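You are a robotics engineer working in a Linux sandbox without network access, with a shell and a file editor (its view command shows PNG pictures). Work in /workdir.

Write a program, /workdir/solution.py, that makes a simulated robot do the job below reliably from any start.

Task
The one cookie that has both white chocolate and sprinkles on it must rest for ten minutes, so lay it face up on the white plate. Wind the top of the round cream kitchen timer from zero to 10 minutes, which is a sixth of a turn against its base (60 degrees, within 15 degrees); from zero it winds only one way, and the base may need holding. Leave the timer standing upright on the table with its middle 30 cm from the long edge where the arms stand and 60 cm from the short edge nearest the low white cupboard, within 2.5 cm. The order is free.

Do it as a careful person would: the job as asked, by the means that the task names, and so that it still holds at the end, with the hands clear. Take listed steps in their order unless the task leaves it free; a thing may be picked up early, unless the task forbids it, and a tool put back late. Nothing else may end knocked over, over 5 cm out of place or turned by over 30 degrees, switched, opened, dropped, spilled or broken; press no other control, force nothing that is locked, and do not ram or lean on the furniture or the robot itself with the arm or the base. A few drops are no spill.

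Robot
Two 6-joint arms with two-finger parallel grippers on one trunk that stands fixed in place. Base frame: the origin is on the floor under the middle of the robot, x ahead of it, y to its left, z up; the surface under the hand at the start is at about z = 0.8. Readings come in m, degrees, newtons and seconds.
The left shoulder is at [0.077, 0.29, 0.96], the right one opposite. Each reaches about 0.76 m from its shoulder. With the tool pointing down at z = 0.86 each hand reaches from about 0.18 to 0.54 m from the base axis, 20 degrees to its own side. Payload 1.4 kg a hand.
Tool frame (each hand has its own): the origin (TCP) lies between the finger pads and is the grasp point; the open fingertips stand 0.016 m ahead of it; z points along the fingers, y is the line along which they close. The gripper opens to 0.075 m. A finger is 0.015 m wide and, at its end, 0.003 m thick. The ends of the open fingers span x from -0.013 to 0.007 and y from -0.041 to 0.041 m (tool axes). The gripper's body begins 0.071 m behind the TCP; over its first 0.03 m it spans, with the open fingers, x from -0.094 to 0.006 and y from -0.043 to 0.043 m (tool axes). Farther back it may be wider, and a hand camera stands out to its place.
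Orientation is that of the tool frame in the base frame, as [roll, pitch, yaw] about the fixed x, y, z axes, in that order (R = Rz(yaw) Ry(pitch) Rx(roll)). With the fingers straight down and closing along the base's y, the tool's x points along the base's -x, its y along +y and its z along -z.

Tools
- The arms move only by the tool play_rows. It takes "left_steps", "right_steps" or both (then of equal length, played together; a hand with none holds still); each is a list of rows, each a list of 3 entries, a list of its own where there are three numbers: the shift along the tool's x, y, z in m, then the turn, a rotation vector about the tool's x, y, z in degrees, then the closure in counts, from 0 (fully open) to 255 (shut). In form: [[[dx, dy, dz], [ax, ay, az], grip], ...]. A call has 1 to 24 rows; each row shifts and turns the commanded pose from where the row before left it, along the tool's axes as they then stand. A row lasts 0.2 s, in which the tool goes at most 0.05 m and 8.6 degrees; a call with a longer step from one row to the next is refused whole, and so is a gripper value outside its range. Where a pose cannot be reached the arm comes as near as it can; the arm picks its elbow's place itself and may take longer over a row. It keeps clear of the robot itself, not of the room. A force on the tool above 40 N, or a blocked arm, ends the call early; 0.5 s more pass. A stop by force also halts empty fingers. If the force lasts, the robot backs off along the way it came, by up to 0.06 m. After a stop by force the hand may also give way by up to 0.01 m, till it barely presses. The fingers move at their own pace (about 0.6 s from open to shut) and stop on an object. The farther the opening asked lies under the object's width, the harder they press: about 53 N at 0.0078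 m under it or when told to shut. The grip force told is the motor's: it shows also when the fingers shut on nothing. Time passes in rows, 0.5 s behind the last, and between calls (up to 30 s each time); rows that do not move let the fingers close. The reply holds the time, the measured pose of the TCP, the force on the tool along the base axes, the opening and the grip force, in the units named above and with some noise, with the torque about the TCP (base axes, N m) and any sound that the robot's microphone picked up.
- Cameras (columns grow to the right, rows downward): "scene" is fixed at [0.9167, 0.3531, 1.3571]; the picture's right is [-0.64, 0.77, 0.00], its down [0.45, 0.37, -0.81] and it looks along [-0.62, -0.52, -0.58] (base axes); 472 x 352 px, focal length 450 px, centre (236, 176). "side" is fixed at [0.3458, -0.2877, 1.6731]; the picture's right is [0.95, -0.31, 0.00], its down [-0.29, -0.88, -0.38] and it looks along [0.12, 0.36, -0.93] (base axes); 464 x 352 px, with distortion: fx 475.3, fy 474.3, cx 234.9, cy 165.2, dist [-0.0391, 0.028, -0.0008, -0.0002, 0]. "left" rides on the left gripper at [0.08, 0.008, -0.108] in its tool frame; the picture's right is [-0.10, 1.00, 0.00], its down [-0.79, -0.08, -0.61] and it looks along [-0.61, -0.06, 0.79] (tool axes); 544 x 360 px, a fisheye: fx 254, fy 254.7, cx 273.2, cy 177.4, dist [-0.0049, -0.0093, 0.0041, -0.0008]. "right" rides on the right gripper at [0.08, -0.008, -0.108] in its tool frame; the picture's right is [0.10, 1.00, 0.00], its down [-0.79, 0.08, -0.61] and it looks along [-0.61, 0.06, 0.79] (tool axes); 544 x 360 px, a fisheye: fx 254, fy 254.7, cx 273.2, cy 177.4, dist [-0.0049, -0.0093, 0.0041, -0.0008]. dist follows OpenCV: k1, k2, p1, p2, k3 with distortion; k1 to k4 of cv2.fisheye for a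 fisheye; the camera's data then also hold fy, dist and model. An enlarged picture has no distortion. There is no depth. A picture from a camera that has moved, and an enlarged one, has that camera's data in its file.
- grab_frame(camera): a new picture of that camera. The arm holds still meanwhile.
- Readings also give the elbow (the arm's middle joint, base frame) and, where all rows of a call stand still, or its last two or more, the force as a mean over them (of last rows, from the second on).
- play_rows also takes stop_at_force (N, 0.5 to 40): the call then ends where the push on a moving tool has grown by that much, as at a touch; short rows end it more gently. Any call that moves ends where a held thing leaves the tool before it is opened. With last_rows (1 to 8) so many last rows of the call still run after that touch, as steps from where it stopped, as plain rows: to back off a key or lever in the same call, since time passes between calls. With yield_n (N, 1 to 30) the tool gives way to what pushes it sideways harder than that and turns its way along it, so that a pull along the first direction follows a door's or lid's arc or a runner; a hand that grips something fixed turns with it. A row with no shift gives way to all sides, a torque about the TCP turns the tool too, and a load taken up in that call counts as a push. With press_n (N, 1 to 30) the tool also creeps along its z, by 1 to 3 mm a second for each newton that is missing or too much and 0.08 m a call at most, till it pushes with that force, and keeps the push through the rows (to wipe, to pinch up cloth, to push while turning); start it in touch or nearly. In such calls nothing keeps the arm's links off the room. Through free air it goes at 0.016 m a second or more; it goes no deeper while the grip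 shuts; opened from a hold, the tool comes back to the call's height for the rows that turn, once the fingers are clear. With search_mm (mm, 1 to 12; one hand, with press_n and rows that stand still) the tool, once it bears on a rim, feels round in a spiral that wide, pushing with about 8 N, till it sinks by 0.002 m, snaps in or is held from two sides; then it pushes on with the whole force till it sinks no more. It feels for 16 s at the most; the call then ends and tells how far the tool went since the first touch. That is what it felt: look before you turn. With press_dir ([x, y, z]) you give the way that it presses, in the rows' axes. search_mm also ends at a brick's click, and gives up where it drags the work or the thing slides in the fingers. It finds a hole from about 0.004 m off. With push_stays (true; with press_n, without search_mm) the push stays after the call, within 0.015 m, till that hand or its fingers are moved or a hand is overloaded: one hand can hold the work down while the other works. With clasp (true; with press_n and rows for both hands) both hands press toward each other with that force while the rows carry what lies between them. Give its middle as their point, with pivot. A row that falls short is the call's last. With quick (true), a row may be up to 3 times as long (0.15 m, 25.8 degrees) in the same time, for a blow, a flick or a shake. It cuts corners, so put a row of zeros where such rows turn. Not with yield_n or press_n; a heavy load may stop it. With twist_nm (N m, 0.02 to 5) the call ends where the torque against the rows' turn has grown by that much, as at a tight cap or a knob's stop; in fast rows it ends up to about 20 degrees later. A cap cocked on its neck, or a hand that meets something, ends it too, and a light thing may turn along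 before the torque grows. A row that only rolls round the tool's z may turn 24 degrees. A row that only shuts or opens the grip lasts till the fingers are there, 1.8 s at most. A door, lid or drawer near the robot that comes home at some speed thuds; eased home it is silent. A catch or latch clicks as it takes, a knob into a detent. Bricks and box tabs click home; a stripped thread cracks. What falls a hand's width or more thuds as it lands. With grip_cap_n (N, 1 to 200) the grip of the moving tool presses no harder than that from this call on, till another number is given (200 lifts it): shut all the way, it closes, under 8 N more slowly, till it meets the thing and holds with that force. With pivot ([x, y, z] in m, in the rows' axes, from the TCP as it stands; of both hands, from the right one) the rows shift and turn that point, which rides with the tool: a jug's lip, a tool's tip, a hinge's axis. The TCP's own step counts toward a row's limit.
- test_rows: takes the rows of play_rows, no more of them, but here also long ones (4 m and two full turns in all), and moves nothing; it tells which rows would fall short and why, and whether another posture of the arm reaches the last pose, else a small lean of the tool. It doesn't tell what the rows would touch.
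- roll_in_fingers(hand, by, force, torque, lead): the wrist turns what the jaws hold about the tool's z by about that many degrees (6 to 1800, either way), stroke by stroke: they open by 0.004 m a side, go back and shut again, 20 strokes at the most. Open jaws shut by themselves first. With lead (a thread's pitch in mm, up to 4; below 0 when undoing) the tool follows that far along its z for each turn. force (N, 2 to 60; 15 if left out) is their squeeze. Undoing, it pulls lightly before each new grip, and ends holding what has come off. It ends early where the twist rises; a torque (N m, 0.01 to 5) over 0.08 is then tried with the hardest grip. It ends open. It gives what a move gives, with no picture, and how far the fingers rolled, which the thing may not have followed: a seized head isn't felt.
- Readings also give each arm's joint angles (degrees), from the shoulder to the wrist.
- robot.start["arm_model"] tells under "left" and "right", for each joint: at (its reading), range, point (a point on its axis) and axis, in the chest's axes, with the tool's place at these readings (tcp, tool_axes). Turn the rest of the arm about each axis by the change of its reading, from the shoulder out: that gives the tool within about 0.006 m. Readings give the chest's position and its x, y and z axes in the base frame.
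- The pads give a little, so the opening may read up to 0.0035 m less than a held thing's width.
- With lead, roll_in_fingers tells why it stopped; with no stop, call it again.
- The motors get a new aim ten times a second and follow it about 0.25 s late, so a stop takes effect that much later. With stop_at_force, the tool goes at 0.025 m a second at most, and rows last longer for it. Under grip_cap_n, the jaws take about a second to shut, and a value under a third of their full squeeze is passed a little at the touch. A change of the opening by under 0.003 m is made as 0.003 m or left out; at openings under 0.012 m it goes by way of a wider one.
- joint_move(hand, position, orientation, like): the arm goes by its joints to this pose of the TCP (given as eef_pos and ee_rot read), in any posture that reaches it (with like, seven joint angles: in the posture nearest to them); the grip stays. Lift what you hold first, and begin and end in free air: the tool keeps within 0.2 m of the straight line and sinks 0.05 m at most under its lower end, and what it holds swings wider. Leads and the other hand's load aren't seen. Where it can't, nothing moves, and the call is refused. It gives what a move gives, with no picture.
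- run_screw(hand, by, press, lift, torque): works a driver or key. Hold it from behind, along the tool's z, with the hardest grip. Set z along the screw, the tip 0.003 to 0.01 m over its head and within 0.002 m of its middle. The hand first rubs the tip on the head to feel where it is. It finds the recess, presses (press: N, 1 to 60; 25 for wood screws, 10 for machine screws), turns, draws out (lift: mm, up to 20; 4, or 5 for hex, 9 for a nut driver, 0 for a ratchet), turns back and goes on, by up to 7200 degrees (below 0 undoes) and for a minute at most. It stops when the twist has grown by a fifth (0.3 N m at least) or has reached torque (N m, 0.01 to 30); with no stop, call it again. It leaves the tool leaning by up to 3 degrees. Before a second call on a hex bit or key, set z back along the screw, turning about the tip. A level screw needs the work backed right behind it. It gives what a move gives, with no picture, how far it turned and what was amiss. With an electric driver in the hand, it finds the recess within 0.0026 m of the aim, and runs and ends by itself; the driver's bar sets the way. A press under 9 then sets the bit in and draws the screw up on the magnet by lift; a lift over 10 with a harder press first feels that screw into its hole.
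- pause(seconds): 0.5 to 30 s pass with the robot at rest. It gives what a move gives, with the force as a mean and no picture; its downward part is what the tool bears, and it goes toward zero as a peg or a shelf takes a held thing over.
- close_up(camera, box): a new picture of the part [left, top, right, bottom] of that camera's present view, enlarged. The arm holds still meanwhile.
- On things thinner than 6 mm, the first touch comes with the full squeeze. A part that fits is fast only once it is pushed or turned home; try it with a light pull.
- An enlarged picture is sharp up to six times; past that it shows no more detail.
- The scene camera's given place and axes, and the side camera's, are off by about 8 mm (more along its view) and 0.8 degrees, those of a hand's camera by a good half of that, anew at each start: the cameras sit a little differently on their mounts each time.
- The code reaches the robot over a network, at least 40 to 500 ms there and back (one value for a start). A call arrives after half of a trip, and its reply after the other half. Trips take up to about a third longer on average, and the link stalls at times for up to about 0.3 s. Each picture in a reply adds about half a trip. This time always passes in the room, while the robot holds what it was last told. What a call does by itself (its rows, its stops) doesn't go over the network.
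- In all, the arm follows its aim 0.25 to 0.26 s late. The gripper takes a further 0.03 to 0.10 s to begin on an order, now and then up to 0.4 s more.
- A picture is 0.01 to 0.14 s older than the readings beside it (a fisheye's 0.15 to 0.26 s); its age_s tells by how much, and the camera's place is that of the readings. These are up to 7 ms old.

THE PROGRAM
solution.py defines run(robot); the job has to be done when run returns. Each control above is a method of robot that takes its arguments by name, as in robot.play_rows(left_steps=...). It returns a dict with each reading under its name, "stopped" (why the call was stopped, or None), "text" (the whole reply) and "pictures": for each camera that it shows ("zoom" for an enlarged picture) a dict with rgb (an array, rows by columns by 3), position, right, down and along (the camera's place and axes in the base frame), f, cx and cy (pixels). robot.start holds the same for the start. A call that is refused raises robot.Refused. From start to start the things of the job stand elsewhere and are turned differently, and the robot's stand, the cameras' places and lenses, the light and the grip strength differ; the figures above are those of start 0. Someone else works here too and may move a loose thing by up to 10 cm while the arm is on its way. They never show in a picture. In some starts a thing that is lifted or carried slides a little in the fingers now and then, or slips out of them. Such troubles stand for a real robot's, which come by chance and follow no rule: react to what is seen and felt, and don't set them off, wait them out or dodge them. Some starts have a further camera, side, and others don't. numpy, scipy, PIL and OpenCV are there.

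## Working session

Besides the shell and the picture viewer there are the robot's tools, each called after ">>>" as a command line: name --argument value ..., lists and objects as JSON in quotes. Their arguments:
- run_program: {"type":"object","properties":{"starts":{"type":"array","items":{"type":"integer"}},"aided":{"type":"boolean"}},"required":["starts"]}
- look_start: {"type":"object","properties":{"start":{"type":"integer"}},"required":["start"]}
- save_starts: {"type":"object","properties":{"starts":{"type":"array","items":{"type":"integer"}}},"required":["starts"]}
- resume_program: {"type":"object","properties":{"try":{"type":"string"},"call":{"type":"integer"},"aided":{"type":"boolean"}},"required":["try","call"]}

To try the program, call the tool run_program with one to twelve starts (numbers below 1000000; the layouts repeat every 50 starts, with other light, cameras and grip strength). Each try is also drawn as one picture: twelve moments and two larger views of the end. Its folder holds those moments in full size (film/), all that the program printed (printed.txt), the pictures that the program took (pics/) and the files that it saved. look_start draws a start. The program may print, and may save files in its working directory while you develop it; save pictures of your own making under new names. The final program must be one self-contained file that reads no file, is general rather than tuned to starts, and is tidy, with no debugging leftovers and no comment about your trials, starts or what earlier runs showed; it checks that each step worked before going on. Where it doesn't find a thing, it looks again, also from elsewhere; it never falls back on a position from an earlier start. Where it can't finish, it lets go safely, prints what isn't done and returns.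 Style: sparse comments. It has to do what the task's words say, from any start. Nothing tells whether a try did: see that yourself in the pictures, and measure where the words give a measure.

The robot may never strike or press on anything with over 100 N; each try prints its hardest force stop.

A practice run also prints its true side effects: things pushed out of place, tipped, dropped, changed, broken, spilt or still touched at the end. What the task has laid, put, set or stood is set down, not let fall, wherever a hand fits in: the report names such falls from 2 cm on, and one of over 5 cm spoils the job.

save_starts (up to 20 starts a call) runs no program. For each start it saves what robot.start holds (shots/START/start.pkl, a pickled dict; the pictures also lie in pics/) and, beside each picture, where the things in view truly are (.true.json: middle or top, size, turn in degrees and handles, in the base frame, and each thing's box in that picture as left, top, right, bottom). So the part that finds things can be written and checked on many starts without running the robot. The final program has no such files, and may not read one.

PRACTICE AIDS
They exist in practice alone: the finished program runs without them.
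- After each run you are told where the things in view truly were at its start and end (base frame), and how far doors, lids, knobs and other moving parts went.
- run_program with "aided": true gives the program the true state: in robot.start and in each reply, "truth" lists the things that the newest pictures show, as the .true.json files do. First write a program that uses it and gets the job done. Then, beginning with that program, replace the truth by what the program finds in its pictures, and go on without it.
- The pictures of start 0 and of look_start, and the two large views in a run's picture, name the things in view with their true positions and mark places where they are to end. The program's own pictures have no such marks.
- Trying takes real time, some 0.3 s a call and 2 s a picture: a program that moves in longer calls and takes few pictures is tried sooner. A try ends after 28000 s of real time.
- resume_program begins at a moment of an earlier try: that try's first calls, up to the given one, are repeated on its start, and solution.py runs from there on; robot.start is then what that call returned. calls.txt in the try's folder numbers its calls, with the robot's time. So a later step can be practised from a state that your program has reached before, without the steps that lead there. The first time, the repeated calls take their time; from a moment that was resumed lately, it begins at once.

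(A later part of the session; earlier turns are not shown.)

```bash
cd /workdir && cat dev/mk.sh && cat dev/neg.py && wc -l src/*.py && cat src/c_find.py
```

```text
cd /workdir; cat src/a_base.py src/b_reg.py src/c_find.py src/d_arm.py src/e_job.py > solution.py
[ "$1" = final ] || cat dev/trace.py >> solution.py
for f in "$@"; do [ -f "dev/$f.py" ] && cat "dev/$f.py" >> solution.py; done
python -c "import ast;ast.parse(open('/workdir/solution.py').read())"

def run(robot):
    job = Job(robot); job.let_go(); job.survey(); out = []
    g = job.goal
    for view in job.views():
        points, rim, topping = cookie_scores(view, job.area, 0.002, TABLE_Z + 0.002)
        guesses = peaks(np.minimum(rim * 0.7, topping), points, 0.05, 0.03)[:3]
        for extra in ([0.12, 0.097, 0], [0.135, 0.14, 0], [0.083, 0.207, 0]):
            if all(apart(g + extra, q) > 0.025 for q in guesses): guesses.append(g + extra)
        out.append((view.__dict__, None))
        for guess in guesses:
            if view.sample(guess[None, None], view.clear)[1].all():
                z = job.close_up(view, guess, 0.06)
                if z: out.append((z.__dict__, guess))
    pickle.dump((g, job.area, out), open('neg.pkl', 'wb'))
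  112 src/a_base.py
  135 src/b_reg.py
  213 src/c_find.py
  225 src/d_arm.py
  526 src/e_job.py
 1211 total


def logs(view):
    return np.log(view.rgb.astype(np.float32) + 12)


def paleness(view):
    """High on white and cream things, low on the wood, and much the same in light and shade."""
    return logs(view) @ np.float32([-1, 0, 1])


def pinkness(view):
    return logs(view) @ np.float32([1, -2, 1])


def edge_steps(views, outward, span, depths):
    """For lines across the way outward (degrees), at these depths: how colour and brightness change all along each."""
    line = np.arange(*span, 0.004)[:, None] * toward(outward + 90) + TABLE_Z * UP
    points = line + depths[:, None, None] * toward(outward)
    steps = []
    for view in views:
        colour, seen = view.sample(points, np.dstack([pinkness(view), logs(view)[..., 1]]))
        seen &= view.blurriness(points) < 0.005
        hue, shade = np.moveaxis(colour[4:] - colour[:-4], -1, 0)
        steps.append(np.ma.array([hue + 0.08 * abs(shade), shade], mask=[~(seen[4:] & seen[:-4])] * 2))
    steps = np.ma.concatenate(steps, 2)
    return np.pad(np.where(steps.count(2) > 60, np.ma.median(steps, 2).filled(0), 0), ((0, 0), (2, 2)))


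def plain_peak(steps):
    best = steps.argmax()
    rival = steps[abs(np.arange(len(steps)) - best) > 8].max()
    return best if steps[best] > max(0.025, 1.5 * rival) else None


def table_corner(views):
    """Where the long edge at the arms meets the short edge to their right, and the table's turn."""
    back, right = np.arange(-0.42, -0.11, CELL), np.arange(0.25, 0.62, CELL)
    trials = [(slant, edge_steps(views, 180 + slant, (-0.35, 0.35), back),
               edge_steps(views, 270 + slant, (0.32, 0.75), right)) for slant in np.arange(-3, 3.1, 0.5)]
    slant, (long, shade), (short, _) = max(trials, key=lambda trial: trial[1][0].max() + trial[2][0].max())
    stand = (shade * (back > -STAND_REACH)).argmin()  # the robot's dark stand makes a stronger edge than the table
    long, short = plain_peak(long[:stand - 5]) or stand, plain_peak(short)
    if short is None:
        return None
    return TABLE_Z * UP + back[long] * toward(180 + slant) + right[short] * toward(270 + slant), slant


def radii(reach, step):
    k = np.arange(-round(reach / step), round(reach / step) + 1) * step
    return np.meshgrid(k, k, indexing='ij')


def mean_under(values, seen, shape):
    """The mean of the seen values under this shape about each cell; nan where too little is seen."""
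    shape = shape.astype(np.float32) / shape.sum()
    share = cv2.filter2D(seen.astype(np.float32), -1, shape, borderType=cv2.BORDER_CONSTANT)
    total = cv2.filter2D(values * seen, -1, shape, borderType=cv2.BORDER_CONSTANT)
    return np.where(share > 0.5, total / np.maximum(share, 0.5), np.nan)


def peaks(score, points, least, gap):
    score, found = np.nan_to_num(score, nan=-9.0), []
    while score.max() > least and len(found) < 10:
        point = points.reshape(-1, 3)[score.argmax()]
        found.append(np.r_[point[:2], TABLE_Z])
        score[apart(points, point) < gap] = -9
    return found


def pale_discs(view, area, radius, height, least):
    """Places where a disc of this size, at this height, is paler than all that lies round it."""
    step = radius / 14
    points = grid(*area, step, TABLE_Z + height)
    pale, seen = view.sample(points, paleness(view))
    x, y = radii(radius * 1.4, step)
    r, angle = np.hypot(x, y) / radius, np.degrees(np.arctan2(y, x))
    steps = []
    for way in range(0, 360, 45):
        sector = abs(wrap(angle - way)) < 30
        steps.append(mean_under(pale, seen, sector & (r > 0.6) & (r < 0.98))
                     - mean_under(pale, seen, sector & (r > 1.02) & (r < 1.4)))
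    steps = np.sort(np.nan_to_num(steps), 0)
    return peaks(steps[1:6].mean(0), points, least, radius)


def scale_print():
    """The dial's scale, unrolled: rows of 0.5 mm from the top down, a column to each degree."""
    fine = np.zeros((200, 1440), np.float32)

    def row(height):
        return round((SCALE_TOP - height) * 1e4)

    fine[row(0.035):row(0.0338)] = 0.7
    for minute in range(60):
        fine[row(0.039 if minute % 5 else 0.0428):row(0.035), 24 * minute + 58 - 1440:][:, :4] = 0.7
    for minute in (0, 10, 20, 40, 50):
        text = cv2.putText(np.zeros((80, 140), np.uint8), str(minute), (10, 65), cv2.FONT_HERSHEY_SIMPLEX, 2, 255, 9)
        x, y, w, h = cv2.boundingRect(text)
        half = 15 * len(str(minute))
        glyphs = cv2.resize(text[y:y + h, x:x + w], (2 * half, 52), interpolation=cv2.INTER_AREA)
        fine[row(0.0489):row(0.0437), 24 * minute + 60 - half:][:, :2 * half] = glyphs / 255
    fine = np.roll(fine, -58, 1)
    return blur(np.tile(cv2.resize(fine, (360, 40), interpolation=cv2.INTER_AREA), 2), 0.6)[:, :480]


TIMER_RADIUS = 0.031
SCALE_TOP = 0.051
SCALE = scale_print()


def ink(view, point):
    """How much darker than its surroundings each pixel is, at the size of print on a thing at this point."""
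    per_mm = view.f[0] * 0.001 / np.linalg.norm(point - view.pos)
    grey = blur(view.rgb.astype(np.float32).mean(-1), 0.25 * per_mm)
    size = 2 * round(1.5 * per_mm) + 1
    paper = cv2.morphologyEx(grey, cv2.MORPH_CLOSE, cv2.getStructuringElement(cv2.MORPH_ELLIPSE, (size, size)))
    return np.sqrt(np.clip(1 - grey / (paper + 1), 0.01, 0.5))


def unroll(view, image, foot, angles, heights):
    return view.sample(foot + TIMER_RADIUS * toward(angles) + UP * heights[:, None, None], image)[0]


def slide(scale, strip):
    return cv2.matchTemplate(scale, strip, cv2.TM_CCOEFF_NORMED)[0] * (strip.std() > 0.01)


def upright(strip):
    """The ticks and numerals alone, as any dark rim looks like the line under them."""
    return strip - strip.mean(1, keepdims=True)


def fit_timer(view, guess, height_doubt):
    """Lays the printed scale on the picture. Gives the likeness and the middle of the timer's foot."""
    marks = ink(view, guess)
    angles = azimuth(view.pos - guess) + np.arange(-52, 53)

    def strip(foot, play=0):
        return unroll(view, marks, foot, angles, SCALE_TOP - 0.0005 * (np.arange(-play, 40 + play) + 0.5))

    def cost(foot):
        return 0.01 * ((foot[2] - TABLE_Z) / height_doubt) ** 2 - slide(SCALE, strip(foot)).max()

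    def polish(foot):
        ray = unit(foot + UP * 0.04 - view.pos)
        foot = min((foot + ray * k for k in np.arange(-0.07, 0.07, 0.003)), key=cost)
        simplex = foot + np.array([0 * UP, ray * 0.003, across * 0.002, UP * 0.0005])
        options = dict(initial_simplex=simplex, xatol=2e-4, fatol=1e-3)
        foot = minimize(cost, foot, method='Nelder-Mead', options=options).x
        return np.minimum(slide(SCALE, strip(foot)), slide(upright(SCALE), upright(strip(foot)))).max(), foot

    across, play, trials = unit(np.cross(guess - view.pos, UP)), 56, []
    for side in np.arange(-0.014, 0.0141, 0.002):
        tall = strip(guess + across * side, play)
        scores = np.array([slide(SCALE, tall[k:k + 40]).max() for k in range(2 * play + 1)])
        for _ in range(2):
            k = scores.argmax()
            trials.append((scores[k], guess + across * side + UP * 0.0005 * (play - k)))
            scores[max(k - 12, 0):k + 12] = 0
    trials.sort(key=lambda trial: -trial[0])
    return max((polish(foot) for _, foot in trials[:4]), key=lambda fit: fit[0])


def zero_likeness(view, foot):
    """For each whole degree of bearing, how well the numerals fit with their zero there."""
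    first = round(azimuth(view.pos - foot)) - 60
    strip = unroll(view, ink(view, foot), foot, first + np.arange(121), SCALE_TOP - 0.0005 * (np.arange(30) + 0.5))
    return slide(SCALE[:30], strip)[(first - np.arange(360)) % 360]


def find_mark(view, foot):
    """The bearing of the red mark on the timer's base, if this picture shows it."""
    angles = azimuth(view.pos - foot) + np.arange(-70, 71)
    red = unroll(view, logs(view) @ np.float32([1, -1, 0]), foot, angles, np.arange(0.026, 0.0315, 0.0005))
    red = np.median(red, 0)
    stripe = red[6:-6] - np.maximum(red[:-12], red[12:])
    if stripe.max() > 0.2:
        near = slice(max(stripe.argmax() - 4, 0), stripe.argmax() + 5)
        return wrap(np.average(angles[6:-6][near], weights=stripe[near].clip(0)))
    return None


def cookie_scores(view, area, step, floor):
    """For each place: how plainly it shows a round rim, a chocolate half, and sprinkles on that half."""
    points = grid(*area, step, floor + 0.002)
    colour, seen = view.sample(points, logs(view))
    colour = blur(colour, 0.0007 / step)
    slope = np.sqrt(sum((np.gradient(colour, step * 1000, axis=k) ** 2).sum(-1) for k in (0, 1)))
    edge = np.tanh(slope / 0.08)
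    x, y = radii(0.05, step)
    ray = points.mean((0, 1)) - view.pos
    forward = unit(ray[:2])
    stretch = 1 + min(0.12 * np.linalg.norm(ray[:2]) / abs(ray[2]), 0.35)
    r = np.hypot((x * forward[0] + y * forward[1]) / stretch, x * forward[1] - y * forward[0])
    rim = mean_under(edge, seen, abs(r - 0.0245) < 0.003) - mean_under(edge, seen, abs(r - 0.032) < 0.003)
    pale, seen = view.sample(points + UP * 0.0055, paleness(view))
    pink, _ = view.sample(points + UP * 0.0065, pinkness(view))
    specks = np.sqrt(cv2.cornerMinEigenVal(view.sample(points + UP * 0.0065, logs(view)[..., 1])[0], 3).clip(0))
    topping, out = np.full(rim.shape, -9.0), np.hypot(x, y)

    def excess(values, here, there):
        return mean_under(values, seen, here) - mean_under(values, seen, there)

    for way in toward(np.arange(0, 360, 30)):
        ahead = x * way[0] + y * way[1]
        heap = np.hypot(x - 0.014 * way[0], y - 0.014 * way[1]) < 0.007
        bare, dipped = (out < 0.021) & (ahead < -0.002), (out < 0.022) & (ahead > 0.007) & ~heap
        beside = (abs(out - 0.037) < 0.005) & (ahead < 0)
        signs = (excess(pale, dipped, bare), 1.5 * excess(pink, heap, dipped), 6 * excess(specks, heap, bare),
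                 2 * excess(pale, beside, bare) + 0.16)
        topping = np.fmax(topping, np.min(signs, 0))
    return points, rim, topping
```

```bash
cd /workdir && cat src/e_job.py
```

```text
TIMER_HEIGHT, DIAL_GRIP, DIAL_SLACK = 0.062, 0.043, 0.016
PLATE_RADIUS, PLATE_HEIGHT, PLATE_FLOOR = 0.085, 0.02, 0.005
COOKIE_RADIUS, COOKIE_HEIGHT = 0.027, 0.01
HOVER_Z = TABLE_Z + 0.085
FROM_LONG_EDGE, FROM_SHORT_EDGE = 0.30, 0.60
WINDING = 63  # a little over a sixth of a turn, as the timer starts to run down at once
GIVE = 2  # degrees that the hand turns before the dial follows
PRESS = 15  # newtons
RUN_DOWN = 360 / 3600
STAND, LAY, WIND = 'stand the timer at its place', 'lay the cookie on the plate', 'wind the timer'

# The left hand's places for looking at the table: position, heading, tilt. The right hand's mirror them.
LOOKOUTS = (((0.36, 0.10, 0.98), -40, 3), ((0.48, 0.16, 0.99), -10, 15), ((0.37, 0.31, 0.98), 35, 3))


class Way(collections.namedtuple('Way', 'cost arm spot heading tilt')):
    """How a hand comes down on a spot."""

    def stance(self, spot):
        """The pose in which the fingers' lowest corners are level with this spot and the pads straddle it."""
        sine, cosine = math.sin(math.radians(self.tilt)), math.cos(math.radians(self.tilt))
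        return (spot + UP * (0.016 * cosine + 0.005 * sine) - toward(self.heading) * (0.002 + 0.008 * sine),
                tool_axes(self.heading, self.tilt))

    def hover(self):
        return self.stance(np.r_[self.spot[:2], HOVER_Z] - toward(self.heading) * (0.015 + 0.0008 * self.tilt))

    def resembles(self, other):
        return self.arm is other.arm and abs(wrap(self.heading - other.heading)) < 25


def awkwardness(way, things):
    """The cost of a way; infinite if the arm can't come that way, or would touch something."""
    (low, R), (high, _) = way.stance(way.spot), way.hover()
    room = min(way.arm.room(low, R), way.arm.room(high, R))
    if room < 2:
        return math.inf
    gap = min(clearance(low + (high - low) * part, R, things) for part in (0, 0.3, 0.6))
    if gap < 0.002:
        return math.inf
    return ((max(20 - room, 0) / 8) ** 2 + (4 / room) ** 2 + (max(0.025 - gap, 0) / 0.007) ** 2
            + ((way.tilt - 20) / 40) ** 2 + (wrap(way.heading - azimuth(way.spot - way.arm.foot)) / 70) ** 2)


def grasps(arm, spot, slack, things):
    """The usable ways onto a spot, or up to `slack` short of it."""
    headings = azimuth(spot - arm.foot) + np.arange(-90, 91, 10)
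    for heading, tilt, short in itertools.product(headings, range(10, 67, 4), {0, slack / 2, slack}):
        way = Way(0, arm, spot - toward(heading) * short, heading, tilt)
        cost = awkwardness(way, things) + (short / 0.008) ** 2
        if cost < math.inf:
            yield way._replace(cost=cost)


def cheapest(ways):
    return min((way for way in ways if way.cost < math.inf), key=lambda way: way.cost, default=None)


def easiest(takes, puts, tipping, turn_cost):
    """The best pair of a way to take a thing and a way to put it, which tips it by so many degrees at most."""
    if not takes or not puts:
        return None
    a, b = (np.array([(way.cost, way.arm.sign, way.heading, way.tilt) for way in ways]).T for ways in (takes, puts))
    hands, turns, tips = b[1:, None] - a[1:, :, None]
    cost = a[0][:, None] + b[0] + turn_cost(turns) + abs(tips) / 3
    cost[(hands != 0) | (abs(tips) > tipping)] = math.inf
    i, j = np.unravel_index(cost.argmin(), cost.shape)
    return (takes[i], puts[j]) if cost[i, j] < math.inf else None


def distance_to_line(point, a, b):
    part = np.clip((point - a)[:2] @ (b - a)[:2] / (apart(a, b) ** 2 + 1e-9), 0, 1)
    return apart(point, a + (b - a) * part)


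def plate_height(out):
    return np.interp(out, [0.035, PLATE_RADIUS], [PLATE_FLOOR, PLATE_HEIGHT])


def around(point, reach):
    return point[0] - reach, point[0] + reach, point[1] - reach, point[1] + reach


class Job:
    def __init__(self, robot):
        self.robot = robot
        self.left, self.right = self.arms = Arm(robot, 'left'), Arm(robot, 'right')
        self.scene_error = np.zeros(6)
        self.pattern = self.area = self.goal = None
        self.timer = self.plate = self.cookie = self.cookie_seen_from = None
        self.zero = self.wound = 0
        self.read_at = None
        self.failed, self.vain_searches = [], 0
        self.todo = [STAND, LAY, WIND]

    def clock(self):
        return self.robot.pause(seconds=0.5)['time_s']

    def failures(self, point):
        """The ways in which a hand has come to this place for nothing."""
        return [way for way in self.failed if apart(way.spot, point) < 0.025]

    def doubted(self, point):
        return len(self.failures(point)) > 1

    # Looking

    def scene(self):
        view = View(self.robot.grab_frame(camera='scene')['pictures']['scene'], 'scene')
        red = blur(view.rgb[..., 0].astype(np.float32), 1)
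        view.clear = cv2.erode((red > 0.35 * np.percentile(red, 75)).astype(np.float32), np.ones((5, 5)))
        return view.moved(self.scene_error)

    def look(self, arm):
        """A picture from the hand, which also corrects the arm's pose where it shows enough of the table."""
        view = arm.mounted(arm.picture())
        change, agree = max((register(view.moved(arm.error()), self.pattern, np.zeros(6), reaches, spread_of(1, 0.004))
                             for reaches in ((12, 5), (26, 12, 5))), key=lambda fit: fit[1])
        if agree >= 20:
            arm.learn(view.levers, arm.error() + change)
        return view.moved(arm.error())

    def close_up(self, view, point, radius):
        """An enlarged picture of what lies round this point, or None if it is not in view."""
        middle, size = view.project(point), np.array(view.rgb.shape[1::-1])
        if (middle < 0).any() or (middle >= size).any():
            return None
        half = max(view.f[0] * radius / np.linalg.norm(point - view.pos), 20)
        box = np.r_[(middle - half).clip(0), np.minimum(middle + half, size)].astype(int).tolist()
        zoom = View(self.robot.close_up(camera=view.camera, box=box)['pictures']['zoom'], view.camera)
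        zoom.pos, zoom.R = view.pos, view.R @ view.given_R.T @ zoom.R
        return zoom

    def lookouts(self, arm):
        aside = (0, -1, 1)[self.vain_searches % 3]
        for (x, y, z), heading, tilt in LOOKOUTS:
            y, heading = (y + 0.03 * aside) * arm.sign, (heading + 15 * aside) * arm.sign
            arm.move(np.array([x, y, z]), tool_axes(heading, tilt))
            yield
        arm.park()

    def survey(self):
        """Ties the pictures of both hands and the scene camera together, and measures from the table's edges."""
        shots = []
        for arm in self.arms:
            shots.append([arm.picture() for _ in self.lookouts(arm)])
            arm.find_mount(shots[-1])
        scene = self.scene()
        fits = [rough_fits([arm.mounted(view) for view in own], scene) for arm, own in zip(self.arms, shots)]
        if not all(fits):
            self.vain_searches += 1
            raise Setback("the hands' pictures do not fit the scene camera's")
        views, errors = zip(*fits[0], *fits[1], (scene, np.zeros(6)))

        def samples(arm, errors):
            return [(view.levers, error) for view, error in zip(views, errors) if view.camera == arm.side]

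        def prior(x):
            rests = np.vstack([fit_offsets(samples(arm, x))[1] for arm in self.arms]) / spread_of(0.3, 0.002)
            return np.r_[rests.ravel(), x[:-1, 3:].ravel() / 0.005, x[-1] / spread_of(0.8, 0.008)]

        errors = adjust(views, errors, prior)
        posed = [view.moved(error) for view, error in zip(views, errors)]
        found = table_corner(posed)
        if not found:
            self.vain_searches += 1
            raise Setback('the edges of the table were not found')
        for arm in self.arms:
            for sample in samples(arm, errors):
                arm.learn(*sample)
        self.scene_error, self.pattern = errors[-1], mosaic(posed)
        corner, slant = found
        self.goal = corner + FROM_LONG_EDGE * toward(slant) + FROM_SHORT_EDGE * toward(slant + 90)
        self.area = corner[0], corner[0] + 0.68, corner[1], corner[1] + 0.88

    def sight_timer(self, view, guess):
        """The timer's foot and its enlarged picture, if it stands about there."""
        zoom = self.close_up(view, guess + UP * 0.035, 0.056)
        if zoom:
            likeness, foot = fit_timer(zoom, guess, 0.002 if view.camera == 'scene' else 0.008)
            if likeness > 0.45:
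                return foot, zoom
        return None

    def find_timer(self, view):
        guesses = pale_discs(view, self.area, 0.029, 0.055, 0.04)
        if self.timer is not None:
            guesses = [self.timer] + sorted(guesses, key=lambda guess: apart(guess, self.timer) > 0.13)
        for guess in sorted(guesses, key=self.doubted):
            seen = self.sight_timer(view, guess)
            if seen:
                foot, zoom = seen
                self.zero = zero_likeness(zoom, foot).argmax()
                return np.r_[foot[:2], TABLE_Z]
        return None

    def find_plate(self, view):
        found = pale_discs(view, self.area, PLATE_RADIUS, PLATE_HEIGHT, 0.28)
        return found[0] if found else None

    def on_floor(self, point):
        """The point, at the height of the table or the plate there."""
        out = math.inf if self.plate is None else apart(point, self.plate)
        return np.r_[point[:2], TABLE_Z + (plate_height(out) if out < PLATE_RADIUS + 0.01 else 0)]

    def sight_cookie(self, view, guess, least):
        """The middle of the cookie with chocolate and sprinkles, if it shows at least that plainly about there."""
        zoom = self.close_up(view, guess, 0.06)
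        if zoom:
            points, rim, topping = cookie_scores(zoom, around(guess, 0.06), 0.001, guess[2])
            topping = cv2.dilate(topping, np.ones((9, 9)))
            rim = np.where((topping > least) & (apart(points, guess) < 0.025), np.nan_to_num(rim), 0)
            if rim.max() > 0.15:
                return np.r_[points.reshape(-1, 3)[rim.argmax(), :2], guess[2]]
        return None

    def find_cookie(self, view):
        self.cookie_seen_from = view.pos
        if self.cookie is not None and not self.doubted(self.cookie):
            seen = self.sight_cookie(view, self.on_floor(self.cookie), 0.22)
            if seen is not None:
                return seen
        points, rim, topping = cookie_scores(view, self.area, 0.002, TABLE_Z + 0.002)
        for guess in sorted(peaks(np.minimum(rim * 0.7, topping), points, 0.11, 0.03)[:3], key=self.doubted):
            seen = self.sight_cookie(view, self.on_floor(guess), 0.3)
            if seen is not None:
                return seen
        return None

    def views(self):
        yield self.scene()
        for arm in self.arms:
            for _ in self.lookouts(arm):
                yield self.look(arm)

    def find_things(self):
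        """Looks with the scene camera and, for what that doesn't show, with the hands."""
        missing = {'plate': self.find_plate, 'timer': self.find_timer, 'cookie': self.find_cookie}
        for view in self.views():
            for name, find in list(missing.items()):
                place = find(view)
                if place is not None:
                    setattr(self, name, place)
                    del missing[name]
            if not missing:
                break
        for arm in self.arms:
            arm.park()
        if missing:
            self.vain_searches += 1
            raise Setback('not found: ' + ', '.join(missing))

    # Handling

    def obstacles(self, *names):
        sizes = {'timer': (TIMER_RADIUS, TIMER_HEIGHT), 'plate': (PLATE_RADIUS, PLATE_HEIGHT),
                 'cookie': (COOKIE_RADIUS, COOKIE_HEIGHT)}
        return [(getattr(self, name), *sizes[name]) for name in names]

    def ways(self, arms, spot, slack, *beside):
        """The usable ways onto a spot; those like one that has failed there cost more."""
        things, failed = self.obstacles(*beside), self.failures(spot)
        return [way._replace(cost=way.cost + 3 * sum(map(way.resembles, failed)))
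                for arm in arms for way in grasps(arm, spot, slack, things)]

    def dial_ways(self, arms, foot, slack):
        return self.ways(arms, foot + UP * DIAL_GRIP, slack, 'plate', 'cookie')

    def meet_timer(self, arm):
        """Sights the timer from the hand, and reckons the hand's place from it until the next look."""
        seen = self.sight_timer(self.look(arm), self.timer)
        if not seen or apart(seen[0], self.timer) > 0.025:
            raise Setback('the timer is no longer where it was')
        arm.rest[3:] += self.timer - seen[0]
        return seen

    def take_timer(self, way):
        """Closes in on the dial by sight and grips it. Gives the way, which may change at the edge of reach."""
        arm = way.arm
        self.failed.append(way)
        arm.glide(*way.hover())
        for back in (0.035, 0, 0):
            self.meet_timer(arm)
            if arm.room(*way.stance(way.spot)) < 8:
                way = cheapest(filter(way.resembles, self.dial_ways([arm], self.timer, DIAL_SLACK)))
                if not way:
                    raise Setback('the timer cannot be reached from this side')
            arm.settle(*way.stance(way.spot + (UP / 3 - toward(way.heading)) * back),
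                       within=0.004 if back else 0.0025, step=0.012)
        arm.fingers(0, cap=45)
        if abs(arm.opening - 0.059) > 0.007:
            raise Setback('the fingers did not close on the dial')
        self.failed.clear()
        return way

    def release(self, arm, opening=OPEN):
        arm.fingers(opening)
        pos, R = arm.pose()
        arm.move(np.r_[pos[:2] - 0.03 * R[:2, 2], HOVER_Z + 0.02], R, 0.015)
        arm.grip = 0

    def carry_timer(self):
        """Stands the timer at its place, turning its mark toward the left arm as far as that comes easily."""
        def turn_cost(by):
            off = abs(wrap(self.zero + self.wound + by - azimuth(self.left.foot - self.goal)))
            return ((off - 40).clip(0) / 40) ** 2 + (by / 150) ** 2

        if apart(self.cookie, self.goal) < 0.08 or apart(self.plate, self.goal) < PLATE_RADIUS + TIMER_RADIUS:
            raise Blocked('the place for the timer is not free')
        puts = self.dial_ways(self.arms, self.goal, 0)
        pair = easiest(self.dial_ways(self.arms, self.timer, DIAL_SLACK), puts, 0, turn_cost)
        if not pair:
            raise Blocked('the timer is out of reach')
        take = self.take_timer(pair[0])
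        take, put = easiest([take], puts, 4, turn_cost) or pair
        arm, short = take.arm, apart(take.spot, self.timer)
        over_plate = distance_to_line(self.plate, self.timer, self.goal) < PLATE_RADIUS + TIMER_RADIUS
        lift = UP * (0.034 if over_plate or take.tilt > 55 else 0.018)
        self.read_at = None
        pos, R = arm.pose()
        arm.settle(pos + lift, R, within=0.005, step=0.007)
        pos, R = put.stance(put.spot - toward(put.heading) * short)
        arm.glide(pos + lift, R)
        self.timer = self.goal
        seen = self.sight_timer(self.look(arm), self.goal + lift)
        if seen:
            pos = arm.pose()[0] + self.goal - seen[0]
        arm.touch_down(pos, R)
        self.release(arm)

    def take_cookie(self, way):
        """Closes in by sight, rests the fingertips on either side of the cookie and pinches it."""
        arm, across = way.arm, toward(way.heading + 90)

        def sighted(least=0.1, within=0.025):
            seen = self.sight_cookie(self.look(arm), self.cookie, least)
            if seen is None or apart(seen, self.cookie) > within:
                raise Setback('the cookie is no longer where it was')
            return seen

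        self.failed.append(way)
        arm.glide(*way.hover())
        # The hand sees it at a slant, which tells its bearing well and its distance badly.
        cookie = self.cookie + across * (across @ (sighted(0.18, 0.018) - self.cookie))
        arm.settle(*way.stance(cookie + UP * 0.022), within=0.004, step=0.012)
        sighted()
        arm.touch_down(*way.stance(cookie))
        if way.tilt < 40:  # with more lean the camera is now too low to see the topping
            sighted()
        if arm.pose()[0][2] > way.stance(cookie)[0][2] + 0.005:
            raise Setback('something is under the fingers')
        arm.pinch(0.058, 0.047)
        if not arm.holding():
            raise Setback('the fingers did not close on the cookie')
        self.failed.clear()
        return cookie

    def range_cookie(self):
        """Finds how high the cookie lies: at which point of the first line of sight a hand sees it too."""
        way = cheapest(self.ways(self.arms, self.cookie, 0, 'timer'))
        if not way:
            raise Blocked('the cookie is out of reach')
        way.arm.glide(*way.hover())
        view, ray = self.look(way.arm), self.cookie_seen_from - self.cookie
        guesses = [self.cookie + ray / ray[2] * (TABLE_Z + height - self.cookie[2])
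                   for height in np.arange(0, 0.025, 0.004)]
        fits = [(guess, self.sight_cookie(view, guess, 0.18)) for guess in guesses]
        fits = [fit for fit in fits if fit[1] is not None]
        way.arm.park()
        if not fits:
            self.failed.append(way)
            raise Setback('the cookie is no longer where it was')
        return min(fits, key=lambda fit: apart(*fit))[0]

    def slide_cookie(self):
        """Pushes the cookie from the plate's rim toward its middle, with the fingertips just clear of the plate."""
        outward = toward(azimuth(self.cookie - self.plate))
        spots = [self.plate + outward * out + UP * (plate_height(out + 0.008) + 0.003)
                 for out in np.linspace(apart(self.cookie, self.plate) + COOKIE_RADIUS + 0.025, 0.04, 8)]
        things = self.obstacles('timer')
        way = cheapest(way._replace(cost=way.cost + awkwardness(way._replace(spot=spots[-1]), things))
                       for way in self.ways(self.arms, spots[0], 0, 'timer'))
        if not way:
            raise Blocked("the plate's rim is out of reach")
        self.failed.append(way)
        way.arm.glide(*way.hover())
        self.look(way.arm)
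        way.arm.fingers(0.02)
        for spot in [spots[0] + UP * 0.02] + spots:
            way.arm.settle(*way.stance(spot), within=0.003, step=0.01)
        self.release(way.arm, 0.02)

    def lay_cookie(self):
        def easiest_with(takes):
            arms = [arm for arm in self.arms if any(take.arm is arm for take in takes)]
            pair = easiest(takes, self.ways(arms, self.plate + UP * PLATE_FLOOR, 0.02, 'timer'), 24,
                           lambda by: (by / 100) ** 2)
            if not pair:
                raise Blocked('no hand can bring the cookie to the plate')
            return pair

        if apart(self.cookie, self.plate) < PLATE_RADIUS + 0.045:
            self.cookie = self.range_cookie()
            if apart(self.cookie, self.plate) < PLATE_RADIUS + 0.007 and self.cookie[2] > TABLE_Z + 0.002:
                return self.slide_cookie()
        take, put = easiest_with(self.ways(self.arms, self.cookie, 0, 'timer', 'plate'))
        arm = take.arm
        cookie = self.take_cookie(take)
        high = TABLE_Z + PLATE_HEIGHT + 0.013
        arm.settle(*take.stance(np.r_[cookie[:2], high]), within=0.005, step=0.007)
        if not arm.holding():
            raise Setback('the cookie has come loose in the fingers')
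        for _ in range(3):
            dip = COOKIE_RADIUS * math.sin(math.radians(abs(put.tilt - take.tilt)))
            arm.glide(*put.stance(np.r_[put.spot[:2], high + dip]))
            plate = self.find_plate(self.scene())
            if plate is None or apart(plate, self.plate) < 0.012:
                break
            self.plate = plate
            put = easiest_with([take])[1]
        self.cookie = put.spot
        arm.touch_down(*put.stance(put.spot))
        self.release(arm, arm.opening + 0.01)

    def read_dial(self):
        """Reads how far the dial is wound, from a side that shows the mark on the base. False if no side does."""
        arm = self.left
        ways = [Way(0, arm, self.timer, heading, tilt) for heading in range(-120, 121, 10) for tilt in (30, 40, 50)]
        ways = [way for way in ways if arm.room(*way.hover()) > 10]
        mark = self.zero + self.wound
        while ways:
            way = min(ways, key=lambda w: max(abs(wrap(w.heading + 180 - mark)), 20) + w.tilt / 10
                      + abs(wrap(w.heading - azimuth(self.timer - arm.foot))) / 10)
            ways = [other for other in ways if abs(other.heading - way.heading) > 45]
            arm.glide(*way.hover())
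            foot, zoom = self.meet_timer(arm)
            mark_seen = find_mark(zoom, foot)
            if mark_seen is not None:
                readings = np.arange(-8, 112)
                zeros = (round(mark_seen) - readings) % 360
                best = zero_likeness(zoom, foot)[zeros].argmax()
                self.zero, self.wound, self.read_at = zeros[best], readings[best], self.clock()
                return True
        return False

    def twist_dial(self, by):
        """Turns the dial clockwise. The hand presses down meanwhile, so that the table holds the base."""
        arm, things = self.left, self.obstacles('plate', 'cookie')
        way = cheapest(way._replace(cost=way.cost + awkwardness(way._replace(heading=way.heading - by), things))
                       for way in self.dial_ways([arm], self.timer, 0))
        if not way:
            raise Blocked('there is no room to wind the timer')
        self.take_timer(way)
        self.zero, self.wound, self.read_at = self.zero - by, self.wound + by, None
        pos, R = arm.pose()
        sweep = by + math.copysign(GIVE, by)
        turns = [turn(-UP * math.radians(angle)) for angle in np.linspace(0, sweep, math.ceil(abs(sweep) / 12) + 1)]
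        path = [(self.timer + Q @ (pos - self.timer), Q @ R, PRESS) for Q in turns]
        arm.bear_down(path + [path[-1], (*path[-1][:2], 0)])
        self.release(arm)

    def wind(self):
        for _ in range(4):
            if not self.read_dial():
                self.zero = azimuth(self.timer - self.left.foot) - self.wound  # the mark must be on the far side
                return self.carry_timer()
            if abs(self.wound - WINDING) <= 7:
                return
            self.twist_dial(WINDING - self.wound)

    def let_go(self):
        """Sets down what a hand still holds, opens it and takes it away."""
        for arm in self.arms:
            if arm.grip:
                arm.read(self.robot.pause(seconds=1))
                pos, R = arm.pose()
                if arm.opening > 0.045:
                    with contextlib.suppress(Setback):
                        arm.touch_down(np.r_[pos[:2], TABLE_Z], R)
                self.release(arm)
            arm.park()

    def review(self):
        """Looks at the table and notes what is left to do."""
        self.let_go()
        if self.goal is None:
            self.survey()
        self.find_things()
        showing = 0 if self.read_at is None else self.wound - RUN_DOWN * (self.clock() - self.read_at)
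        done = {STAND: apart(self.timer, self.goal) < (0.012 if self.wound > 30 else 0.009),
                LAY: apart(self.cookie, self.plate) < 0.04,
                WIND: abs(showing - 60) <= 10}
        self.todo = [step for step in done if not done[step]]

    def work(self):
        """Looks anew after each step and goes on with one that is left. One that keeps failing lets the others by."""
        actions = {STAND: self.carry_timer, LAY: self.lay_cookie, WIND: self.wind}
        blocked, tries = [], collections.Counter()
        for _ in range(20):
            try:
                self.review()
                steps = [step for step in self.todo if step not in blocked]
                if not steps:
                    return
                step = min(steps, key=lambda step: tries[step] // 5)
                tries[step] += 1
                actions[step]()
                blocked = []
            except Blocked as reason:
                print(f'Cannot {step} now: {reason}.')
                blocked.append(step)
            except Setback as setback:
                print(f'Looking again: {setback}.')


def run(robot):
    job = Job(robot)
    try:
        job.work()
    except robot.Refused as refusal:
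        print(f'A call was refused: {refusal}')
    with contextlib.suppress(Setback, robot.Refused):
        job.let_go()
    print(f'Not done: {", ".join(job.todo)}.' if job.todo else 'Done.')
```

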